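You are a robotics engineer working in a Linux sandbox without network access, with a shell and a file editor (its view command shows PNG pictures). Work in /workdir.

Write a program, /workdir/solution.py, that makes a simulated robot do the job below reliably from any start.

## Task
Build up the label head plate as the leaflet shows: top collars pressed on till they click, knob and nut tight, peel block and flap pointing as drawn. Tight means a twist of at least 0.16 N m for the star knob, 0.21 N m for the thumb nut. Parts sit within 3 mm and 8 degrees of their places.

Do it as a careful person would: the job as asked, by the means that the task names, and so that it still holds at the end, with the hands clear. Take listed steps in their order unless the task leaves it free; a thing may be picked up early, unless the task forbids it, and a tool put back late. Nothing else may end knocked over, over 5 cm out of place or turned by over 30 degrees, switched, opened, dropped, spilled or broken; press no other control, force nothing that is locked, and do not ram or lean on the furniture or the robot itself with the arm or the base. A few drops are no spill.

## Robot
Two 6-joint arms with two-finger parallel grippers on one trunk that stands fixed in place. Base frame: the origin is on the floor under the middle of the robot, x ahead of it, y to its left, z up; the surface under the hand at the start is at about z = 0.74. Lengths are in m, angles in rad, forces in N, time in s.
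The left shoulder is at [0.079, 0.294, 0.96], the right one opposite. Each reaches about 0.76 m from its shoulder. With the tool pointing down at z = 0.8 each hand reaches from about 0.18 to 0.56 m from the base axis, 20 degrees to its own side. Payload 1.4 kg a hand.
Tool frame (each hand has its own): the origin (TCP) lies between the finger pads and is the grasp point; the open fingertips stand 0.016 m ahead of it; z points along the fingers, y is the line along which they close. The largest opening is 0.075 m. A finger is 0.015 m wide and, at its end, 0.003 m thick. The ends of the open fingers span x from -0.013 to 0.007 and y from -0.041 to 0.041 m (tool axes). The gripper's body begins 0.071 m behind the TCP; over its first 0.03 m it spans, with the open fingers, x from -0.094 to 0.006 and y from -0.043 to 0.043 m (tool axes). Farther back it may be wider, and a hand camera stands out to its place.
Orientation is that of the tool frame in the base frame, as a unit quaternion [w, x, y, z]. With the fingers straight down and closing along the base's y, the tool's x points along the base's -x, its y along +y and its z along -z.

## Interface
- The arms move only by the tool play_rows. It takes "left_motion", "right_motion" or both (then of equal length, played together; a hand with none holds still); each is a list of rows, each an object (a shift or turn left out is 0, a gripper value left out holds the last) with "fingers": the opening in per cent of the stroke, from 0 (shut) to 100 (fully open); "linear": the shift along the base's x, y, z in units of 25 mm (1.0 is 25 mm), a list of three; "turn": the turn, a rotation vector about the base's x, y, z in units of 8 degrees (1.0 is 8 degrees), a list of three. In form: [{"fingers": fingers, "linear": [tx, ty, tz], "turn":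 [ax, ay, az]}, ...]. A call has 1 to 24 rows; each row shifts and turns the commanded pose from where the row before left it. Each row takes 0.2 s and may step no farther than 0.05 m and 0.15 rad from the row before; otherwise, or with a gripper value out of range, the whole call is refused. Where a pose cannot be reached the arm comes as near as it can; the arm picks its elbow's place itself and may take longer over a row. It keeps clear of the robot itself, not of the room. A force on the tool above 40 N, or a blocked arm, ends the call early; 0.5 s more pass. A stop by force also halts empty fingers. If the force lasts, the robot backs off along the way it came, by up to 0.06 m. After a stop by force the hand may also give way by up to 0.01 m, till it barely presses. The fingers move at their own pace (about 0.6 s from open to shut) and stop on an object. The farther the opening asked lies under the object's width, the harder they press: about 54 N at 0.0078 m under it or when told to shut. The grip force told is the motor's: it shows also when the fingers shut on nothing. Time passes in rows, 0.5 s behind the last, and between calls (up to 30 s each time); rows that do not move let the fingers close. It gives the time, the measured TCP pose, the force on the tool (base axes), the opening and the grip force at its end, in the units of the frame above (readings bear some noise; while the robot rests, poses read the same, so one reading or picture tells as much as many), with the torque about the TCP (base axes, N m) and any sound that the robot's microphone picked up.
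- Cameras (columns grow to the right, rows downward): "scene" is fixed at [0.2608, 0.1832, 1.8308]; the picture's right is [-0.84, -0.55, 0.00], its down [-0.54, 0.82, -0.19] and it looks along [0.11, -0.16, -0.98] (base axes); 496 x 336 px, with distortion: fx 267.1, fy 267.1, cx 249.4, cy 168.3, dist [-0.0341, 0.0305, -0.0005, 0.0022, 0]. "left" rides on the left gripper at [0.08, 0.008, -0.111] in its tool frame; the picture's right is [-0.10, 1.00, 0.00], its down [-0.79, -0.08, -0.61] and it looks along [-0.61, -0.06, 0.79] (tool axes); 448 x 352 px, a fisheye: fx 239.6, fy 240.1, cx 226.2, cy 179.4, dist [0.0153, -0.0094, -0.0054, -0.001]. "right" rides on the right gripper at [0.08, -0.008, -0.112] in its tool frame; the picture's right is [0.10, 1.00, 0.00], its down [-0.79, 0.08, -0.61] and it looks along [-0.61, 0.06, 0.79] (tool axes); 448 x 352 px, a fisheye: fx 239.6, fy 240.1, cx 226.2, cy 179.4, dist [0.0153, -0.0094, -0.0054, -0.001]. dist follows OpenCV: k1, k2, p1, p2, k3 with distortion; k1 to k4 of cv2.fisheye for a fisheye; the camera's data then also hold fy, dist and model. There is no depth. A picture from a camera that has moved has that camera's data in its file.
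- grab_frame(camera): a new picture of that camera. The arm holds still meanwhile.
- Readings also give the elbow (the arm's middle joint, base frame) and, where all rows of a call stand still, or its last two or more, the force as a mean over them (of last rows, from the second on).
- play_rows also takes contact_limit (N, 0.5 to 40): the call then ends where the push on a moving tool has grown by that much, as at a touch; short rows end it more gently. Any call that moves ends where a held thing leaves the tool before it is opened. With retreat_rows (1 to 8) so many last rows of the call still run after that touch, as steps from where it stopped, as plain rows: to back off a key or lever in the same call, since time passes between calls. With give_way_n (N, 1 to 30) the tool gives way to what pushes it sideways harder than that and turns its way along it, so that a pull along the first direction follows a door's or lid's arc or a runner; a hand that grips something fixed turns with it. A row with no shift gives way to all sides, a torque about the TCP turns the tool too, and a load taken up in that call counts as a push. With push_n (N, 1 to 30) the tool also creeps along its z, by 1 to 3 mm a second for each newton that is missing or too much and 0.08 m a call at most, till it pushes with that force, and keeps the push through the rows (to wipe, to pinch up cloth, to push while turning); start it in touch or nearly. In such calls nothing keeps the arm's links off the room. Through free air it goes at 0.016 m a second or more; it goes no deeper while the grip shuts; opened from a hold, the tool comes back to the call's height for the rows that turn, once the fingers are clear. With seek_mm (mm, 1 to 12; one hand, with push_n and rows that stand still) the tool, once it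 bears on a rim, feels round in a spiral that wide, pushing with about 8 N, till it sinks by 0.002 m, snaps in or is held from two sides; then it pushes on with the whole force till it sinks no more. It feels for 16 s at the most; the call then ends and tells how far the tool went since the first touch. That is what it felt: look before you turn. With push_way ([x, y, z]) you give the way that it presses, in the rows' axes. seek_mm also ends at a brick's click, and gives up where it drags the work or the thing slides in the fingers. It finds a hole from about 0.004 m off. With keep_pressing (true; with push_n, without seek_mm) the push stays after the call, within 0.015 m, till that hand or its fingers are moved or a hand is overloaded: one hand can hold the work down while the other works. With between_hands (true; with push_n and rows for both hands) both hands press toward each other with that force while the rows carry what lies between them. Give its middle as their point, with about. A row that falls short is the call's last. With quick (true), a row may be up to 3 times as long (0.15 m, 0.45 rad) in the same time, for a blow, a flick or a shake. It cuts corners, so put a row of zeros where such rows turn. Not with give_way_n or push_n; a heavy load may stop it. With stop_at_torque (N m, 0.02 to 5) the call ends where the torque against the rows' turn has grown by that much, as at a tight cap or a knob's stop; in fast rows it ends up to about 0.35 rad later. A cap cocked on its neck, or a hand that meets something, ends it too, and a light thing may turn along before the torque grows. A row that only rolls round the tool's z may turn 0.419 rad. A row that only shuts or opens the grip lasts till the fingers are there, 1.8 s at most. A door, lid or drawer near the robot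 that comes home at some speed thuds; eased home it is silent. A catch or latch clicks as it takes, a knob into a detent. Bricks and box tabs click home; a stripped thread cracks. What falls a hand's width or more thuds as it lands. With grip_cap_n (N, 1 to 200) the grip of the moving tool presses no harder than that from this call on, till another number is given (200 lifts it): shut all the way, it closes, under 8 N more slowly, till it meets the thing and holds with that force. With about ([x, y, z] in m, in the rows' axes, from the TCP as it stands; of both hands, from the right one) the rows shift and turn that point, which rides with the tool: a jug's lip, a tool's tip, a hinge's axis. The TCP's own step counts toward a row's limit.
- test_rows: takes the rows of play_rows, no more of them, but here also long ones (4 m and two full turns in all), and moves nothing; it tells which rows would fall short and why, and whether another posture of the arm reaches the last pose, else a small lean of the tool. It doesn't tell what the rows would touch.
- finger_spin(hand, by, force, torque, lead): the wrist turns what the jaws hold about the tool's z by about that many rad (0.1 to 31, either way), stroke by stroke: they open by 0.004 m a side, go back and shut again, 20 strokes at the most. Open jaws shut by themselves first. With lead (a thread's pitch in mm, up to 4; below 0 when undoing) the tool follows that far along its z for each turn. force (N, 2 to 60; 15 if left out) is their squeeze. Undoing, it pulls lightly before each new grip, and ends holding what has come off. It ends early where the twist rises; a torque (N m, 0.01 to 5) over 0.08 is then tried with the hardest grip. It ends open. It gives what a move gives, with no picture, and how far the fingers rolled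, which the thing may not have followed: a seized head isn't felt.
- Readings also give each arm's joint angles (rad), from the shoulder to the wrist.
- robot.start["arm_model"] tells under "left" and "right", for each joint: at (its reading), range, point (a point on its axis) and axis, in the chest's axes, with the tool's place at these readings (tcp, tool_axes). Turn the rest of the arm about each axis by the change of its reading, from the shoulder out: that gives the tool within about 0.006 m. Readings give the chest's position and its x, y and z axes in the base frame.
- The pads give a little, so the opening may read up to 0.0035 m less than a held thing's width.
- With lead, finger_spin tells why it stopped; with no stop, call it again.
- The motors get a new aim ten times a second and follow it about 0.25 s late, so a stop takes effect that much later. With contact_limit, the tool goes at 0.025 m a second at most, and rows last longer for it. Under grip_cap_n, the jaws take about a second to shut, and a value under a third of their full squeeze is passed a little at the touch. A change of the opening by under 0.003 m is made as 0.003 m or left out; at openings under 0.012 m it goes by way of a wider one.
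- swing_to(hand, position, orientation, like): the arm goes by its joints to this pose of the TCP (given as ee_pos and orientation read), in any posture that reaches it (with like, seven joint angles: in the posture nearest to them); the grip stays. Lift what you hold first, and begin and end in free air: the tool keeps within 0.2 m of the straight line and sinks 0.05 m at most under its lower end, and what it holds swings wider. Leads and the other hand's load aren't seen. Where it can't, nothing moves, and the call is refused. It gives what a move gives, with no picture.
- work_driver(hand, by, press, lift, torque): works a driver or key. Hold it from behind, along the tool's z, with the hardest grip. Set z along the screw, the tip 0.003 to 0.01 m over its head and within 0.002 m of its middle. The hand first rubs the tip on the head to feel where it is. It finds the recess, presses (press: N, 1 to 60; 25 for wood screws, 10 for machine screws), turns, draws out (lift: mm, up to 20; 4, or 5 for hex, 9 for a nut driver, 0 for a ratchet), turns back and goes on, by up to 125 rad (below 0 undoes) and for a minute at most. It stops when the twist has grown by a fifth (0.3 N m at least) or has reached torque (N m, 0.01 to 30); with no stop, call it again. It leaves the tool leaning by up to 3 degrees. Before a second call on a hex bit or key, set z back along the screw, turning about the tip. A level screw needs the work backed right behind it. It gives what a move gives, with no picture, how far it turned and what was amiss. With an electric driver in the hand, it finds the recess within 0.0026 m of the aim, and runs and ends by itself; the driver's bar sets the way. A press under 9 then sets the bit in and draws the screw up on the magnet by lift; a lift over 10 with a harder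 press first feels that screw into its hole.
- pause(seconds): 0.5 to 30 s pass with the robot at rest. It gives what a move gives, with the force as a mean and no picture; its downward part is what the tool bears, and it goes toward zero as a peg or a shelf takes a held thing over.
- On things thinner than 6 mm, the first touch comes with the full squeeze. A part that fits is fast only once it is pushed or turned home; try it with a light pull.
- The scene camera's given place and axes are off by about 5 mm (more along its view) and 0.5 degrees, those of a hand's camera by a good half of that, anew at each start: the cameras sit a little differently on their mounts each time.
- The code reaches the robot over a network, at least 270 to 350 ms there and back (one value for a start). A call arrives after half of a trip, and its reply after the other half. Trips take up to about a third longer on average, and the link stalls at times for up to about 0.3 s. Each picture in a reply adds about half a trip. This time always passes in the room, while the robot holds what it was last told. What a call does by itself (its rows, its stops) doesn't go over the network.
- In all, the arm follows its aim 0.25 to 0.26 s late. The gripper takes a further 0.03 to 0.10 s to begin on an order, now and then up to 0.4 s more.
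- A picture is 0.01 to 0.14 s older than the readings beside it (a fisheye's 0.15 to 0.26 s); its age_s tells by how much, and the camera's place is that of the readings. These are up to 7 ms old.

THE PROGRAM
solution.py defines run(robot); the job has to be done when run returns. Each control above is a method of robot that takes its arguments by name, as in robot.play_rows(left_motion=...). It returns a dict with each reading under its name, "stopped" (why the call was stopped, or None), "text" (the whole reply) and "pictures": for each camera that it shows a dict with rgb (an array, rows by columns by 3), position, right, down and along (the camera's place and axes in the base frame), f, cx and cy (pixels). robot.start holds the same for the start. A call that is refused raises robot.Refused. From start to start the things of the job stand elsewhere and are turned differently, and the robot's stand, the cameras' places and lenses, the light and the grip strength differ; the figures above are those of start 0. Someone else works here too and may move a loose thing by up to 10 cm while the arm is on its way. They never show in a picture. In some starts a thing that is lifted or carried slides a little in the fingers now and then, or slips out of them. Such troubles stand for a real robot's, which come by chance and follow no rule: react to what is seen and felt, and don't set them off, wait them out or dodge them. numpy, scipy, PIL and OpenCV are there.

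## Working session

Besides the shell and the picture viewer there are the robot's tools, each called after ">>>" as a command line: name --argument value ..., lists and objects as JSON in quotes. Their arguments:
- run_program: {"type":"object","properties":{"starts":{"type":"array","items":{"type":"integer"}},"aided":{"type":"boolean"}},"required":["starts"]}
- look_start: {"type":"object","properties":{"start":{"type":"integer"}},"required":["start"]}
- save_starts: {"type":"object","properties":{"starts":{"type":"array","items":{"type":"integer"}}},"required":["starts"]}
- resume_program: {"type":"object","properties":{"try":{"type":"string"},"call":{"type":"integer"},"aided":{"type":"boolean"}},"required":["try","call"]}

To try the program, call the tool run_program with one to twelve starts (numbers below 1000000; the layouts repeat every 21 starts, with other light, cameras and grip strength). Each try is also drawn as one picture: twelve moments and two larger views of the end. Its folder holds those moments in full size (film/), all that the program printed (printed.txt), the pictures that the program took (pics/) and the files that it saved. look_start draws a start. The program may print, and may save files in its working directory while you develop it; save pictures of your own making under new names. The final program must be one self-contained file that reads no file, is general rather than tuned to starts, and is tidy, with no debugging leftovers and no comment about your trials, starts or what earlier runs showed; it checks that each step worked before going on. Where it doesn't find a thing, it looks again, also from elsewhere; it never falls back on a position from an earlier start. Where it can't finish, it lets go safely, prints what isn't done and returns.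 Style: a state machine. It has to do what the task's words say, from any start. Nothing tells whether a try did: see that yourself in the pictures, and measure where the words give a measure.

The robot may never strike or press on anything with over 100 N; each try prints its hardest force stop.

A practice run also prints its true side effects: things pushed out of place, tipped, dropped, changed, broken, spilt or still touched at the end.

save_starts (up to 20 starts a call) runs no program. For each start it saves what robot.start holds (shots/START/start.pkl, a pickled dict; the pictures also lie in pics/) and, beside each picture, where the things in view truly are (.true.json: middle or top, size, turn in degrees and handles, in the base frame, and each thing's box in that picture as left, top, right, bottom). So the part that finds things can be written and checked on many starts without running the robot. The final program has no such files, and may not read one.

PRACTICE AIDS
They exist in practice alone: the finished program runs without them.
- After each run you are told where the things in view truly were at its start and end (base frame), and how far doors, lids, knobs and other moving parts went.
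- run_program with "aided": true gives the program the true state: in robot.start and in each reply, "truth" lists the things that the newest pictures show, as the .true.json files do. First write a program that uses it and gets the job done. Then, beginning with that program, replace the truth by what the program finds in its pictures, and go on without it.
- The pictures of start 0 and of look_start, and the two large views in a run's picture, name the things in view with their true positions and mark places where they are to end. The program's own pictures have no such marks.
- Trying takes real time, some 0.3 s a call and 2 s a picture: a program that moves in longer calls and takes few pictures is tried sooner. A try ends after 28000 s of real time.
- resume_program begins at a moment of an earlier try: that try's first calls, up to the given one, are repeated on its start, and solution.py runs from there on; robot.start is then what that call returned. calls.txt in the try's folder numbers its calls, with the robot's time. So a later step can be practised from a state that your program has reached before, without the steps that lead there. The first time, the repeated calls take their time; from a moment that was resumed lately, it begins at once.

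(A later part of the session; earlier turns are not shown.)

View /workdir/tmp/ends_047.png

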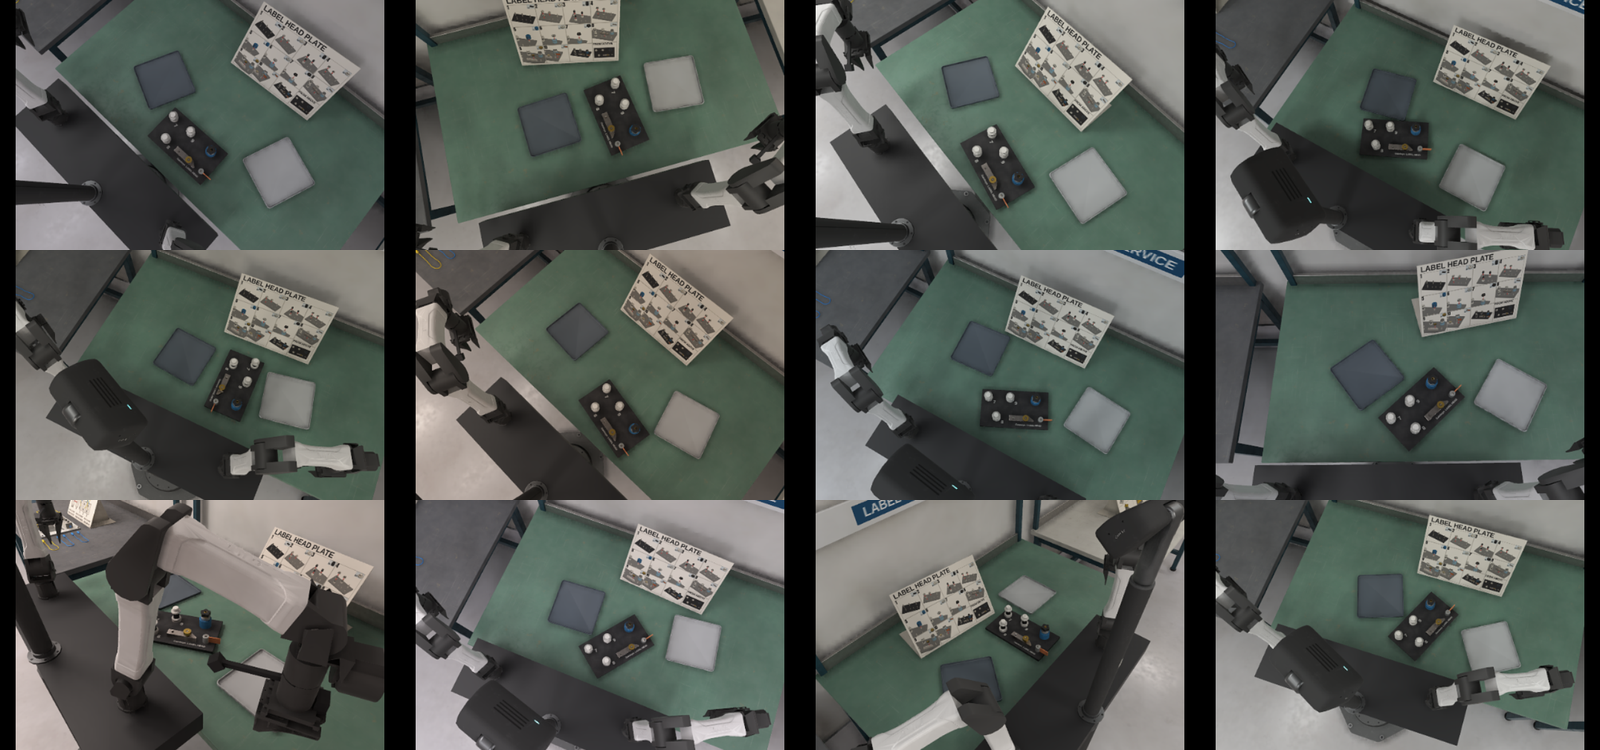

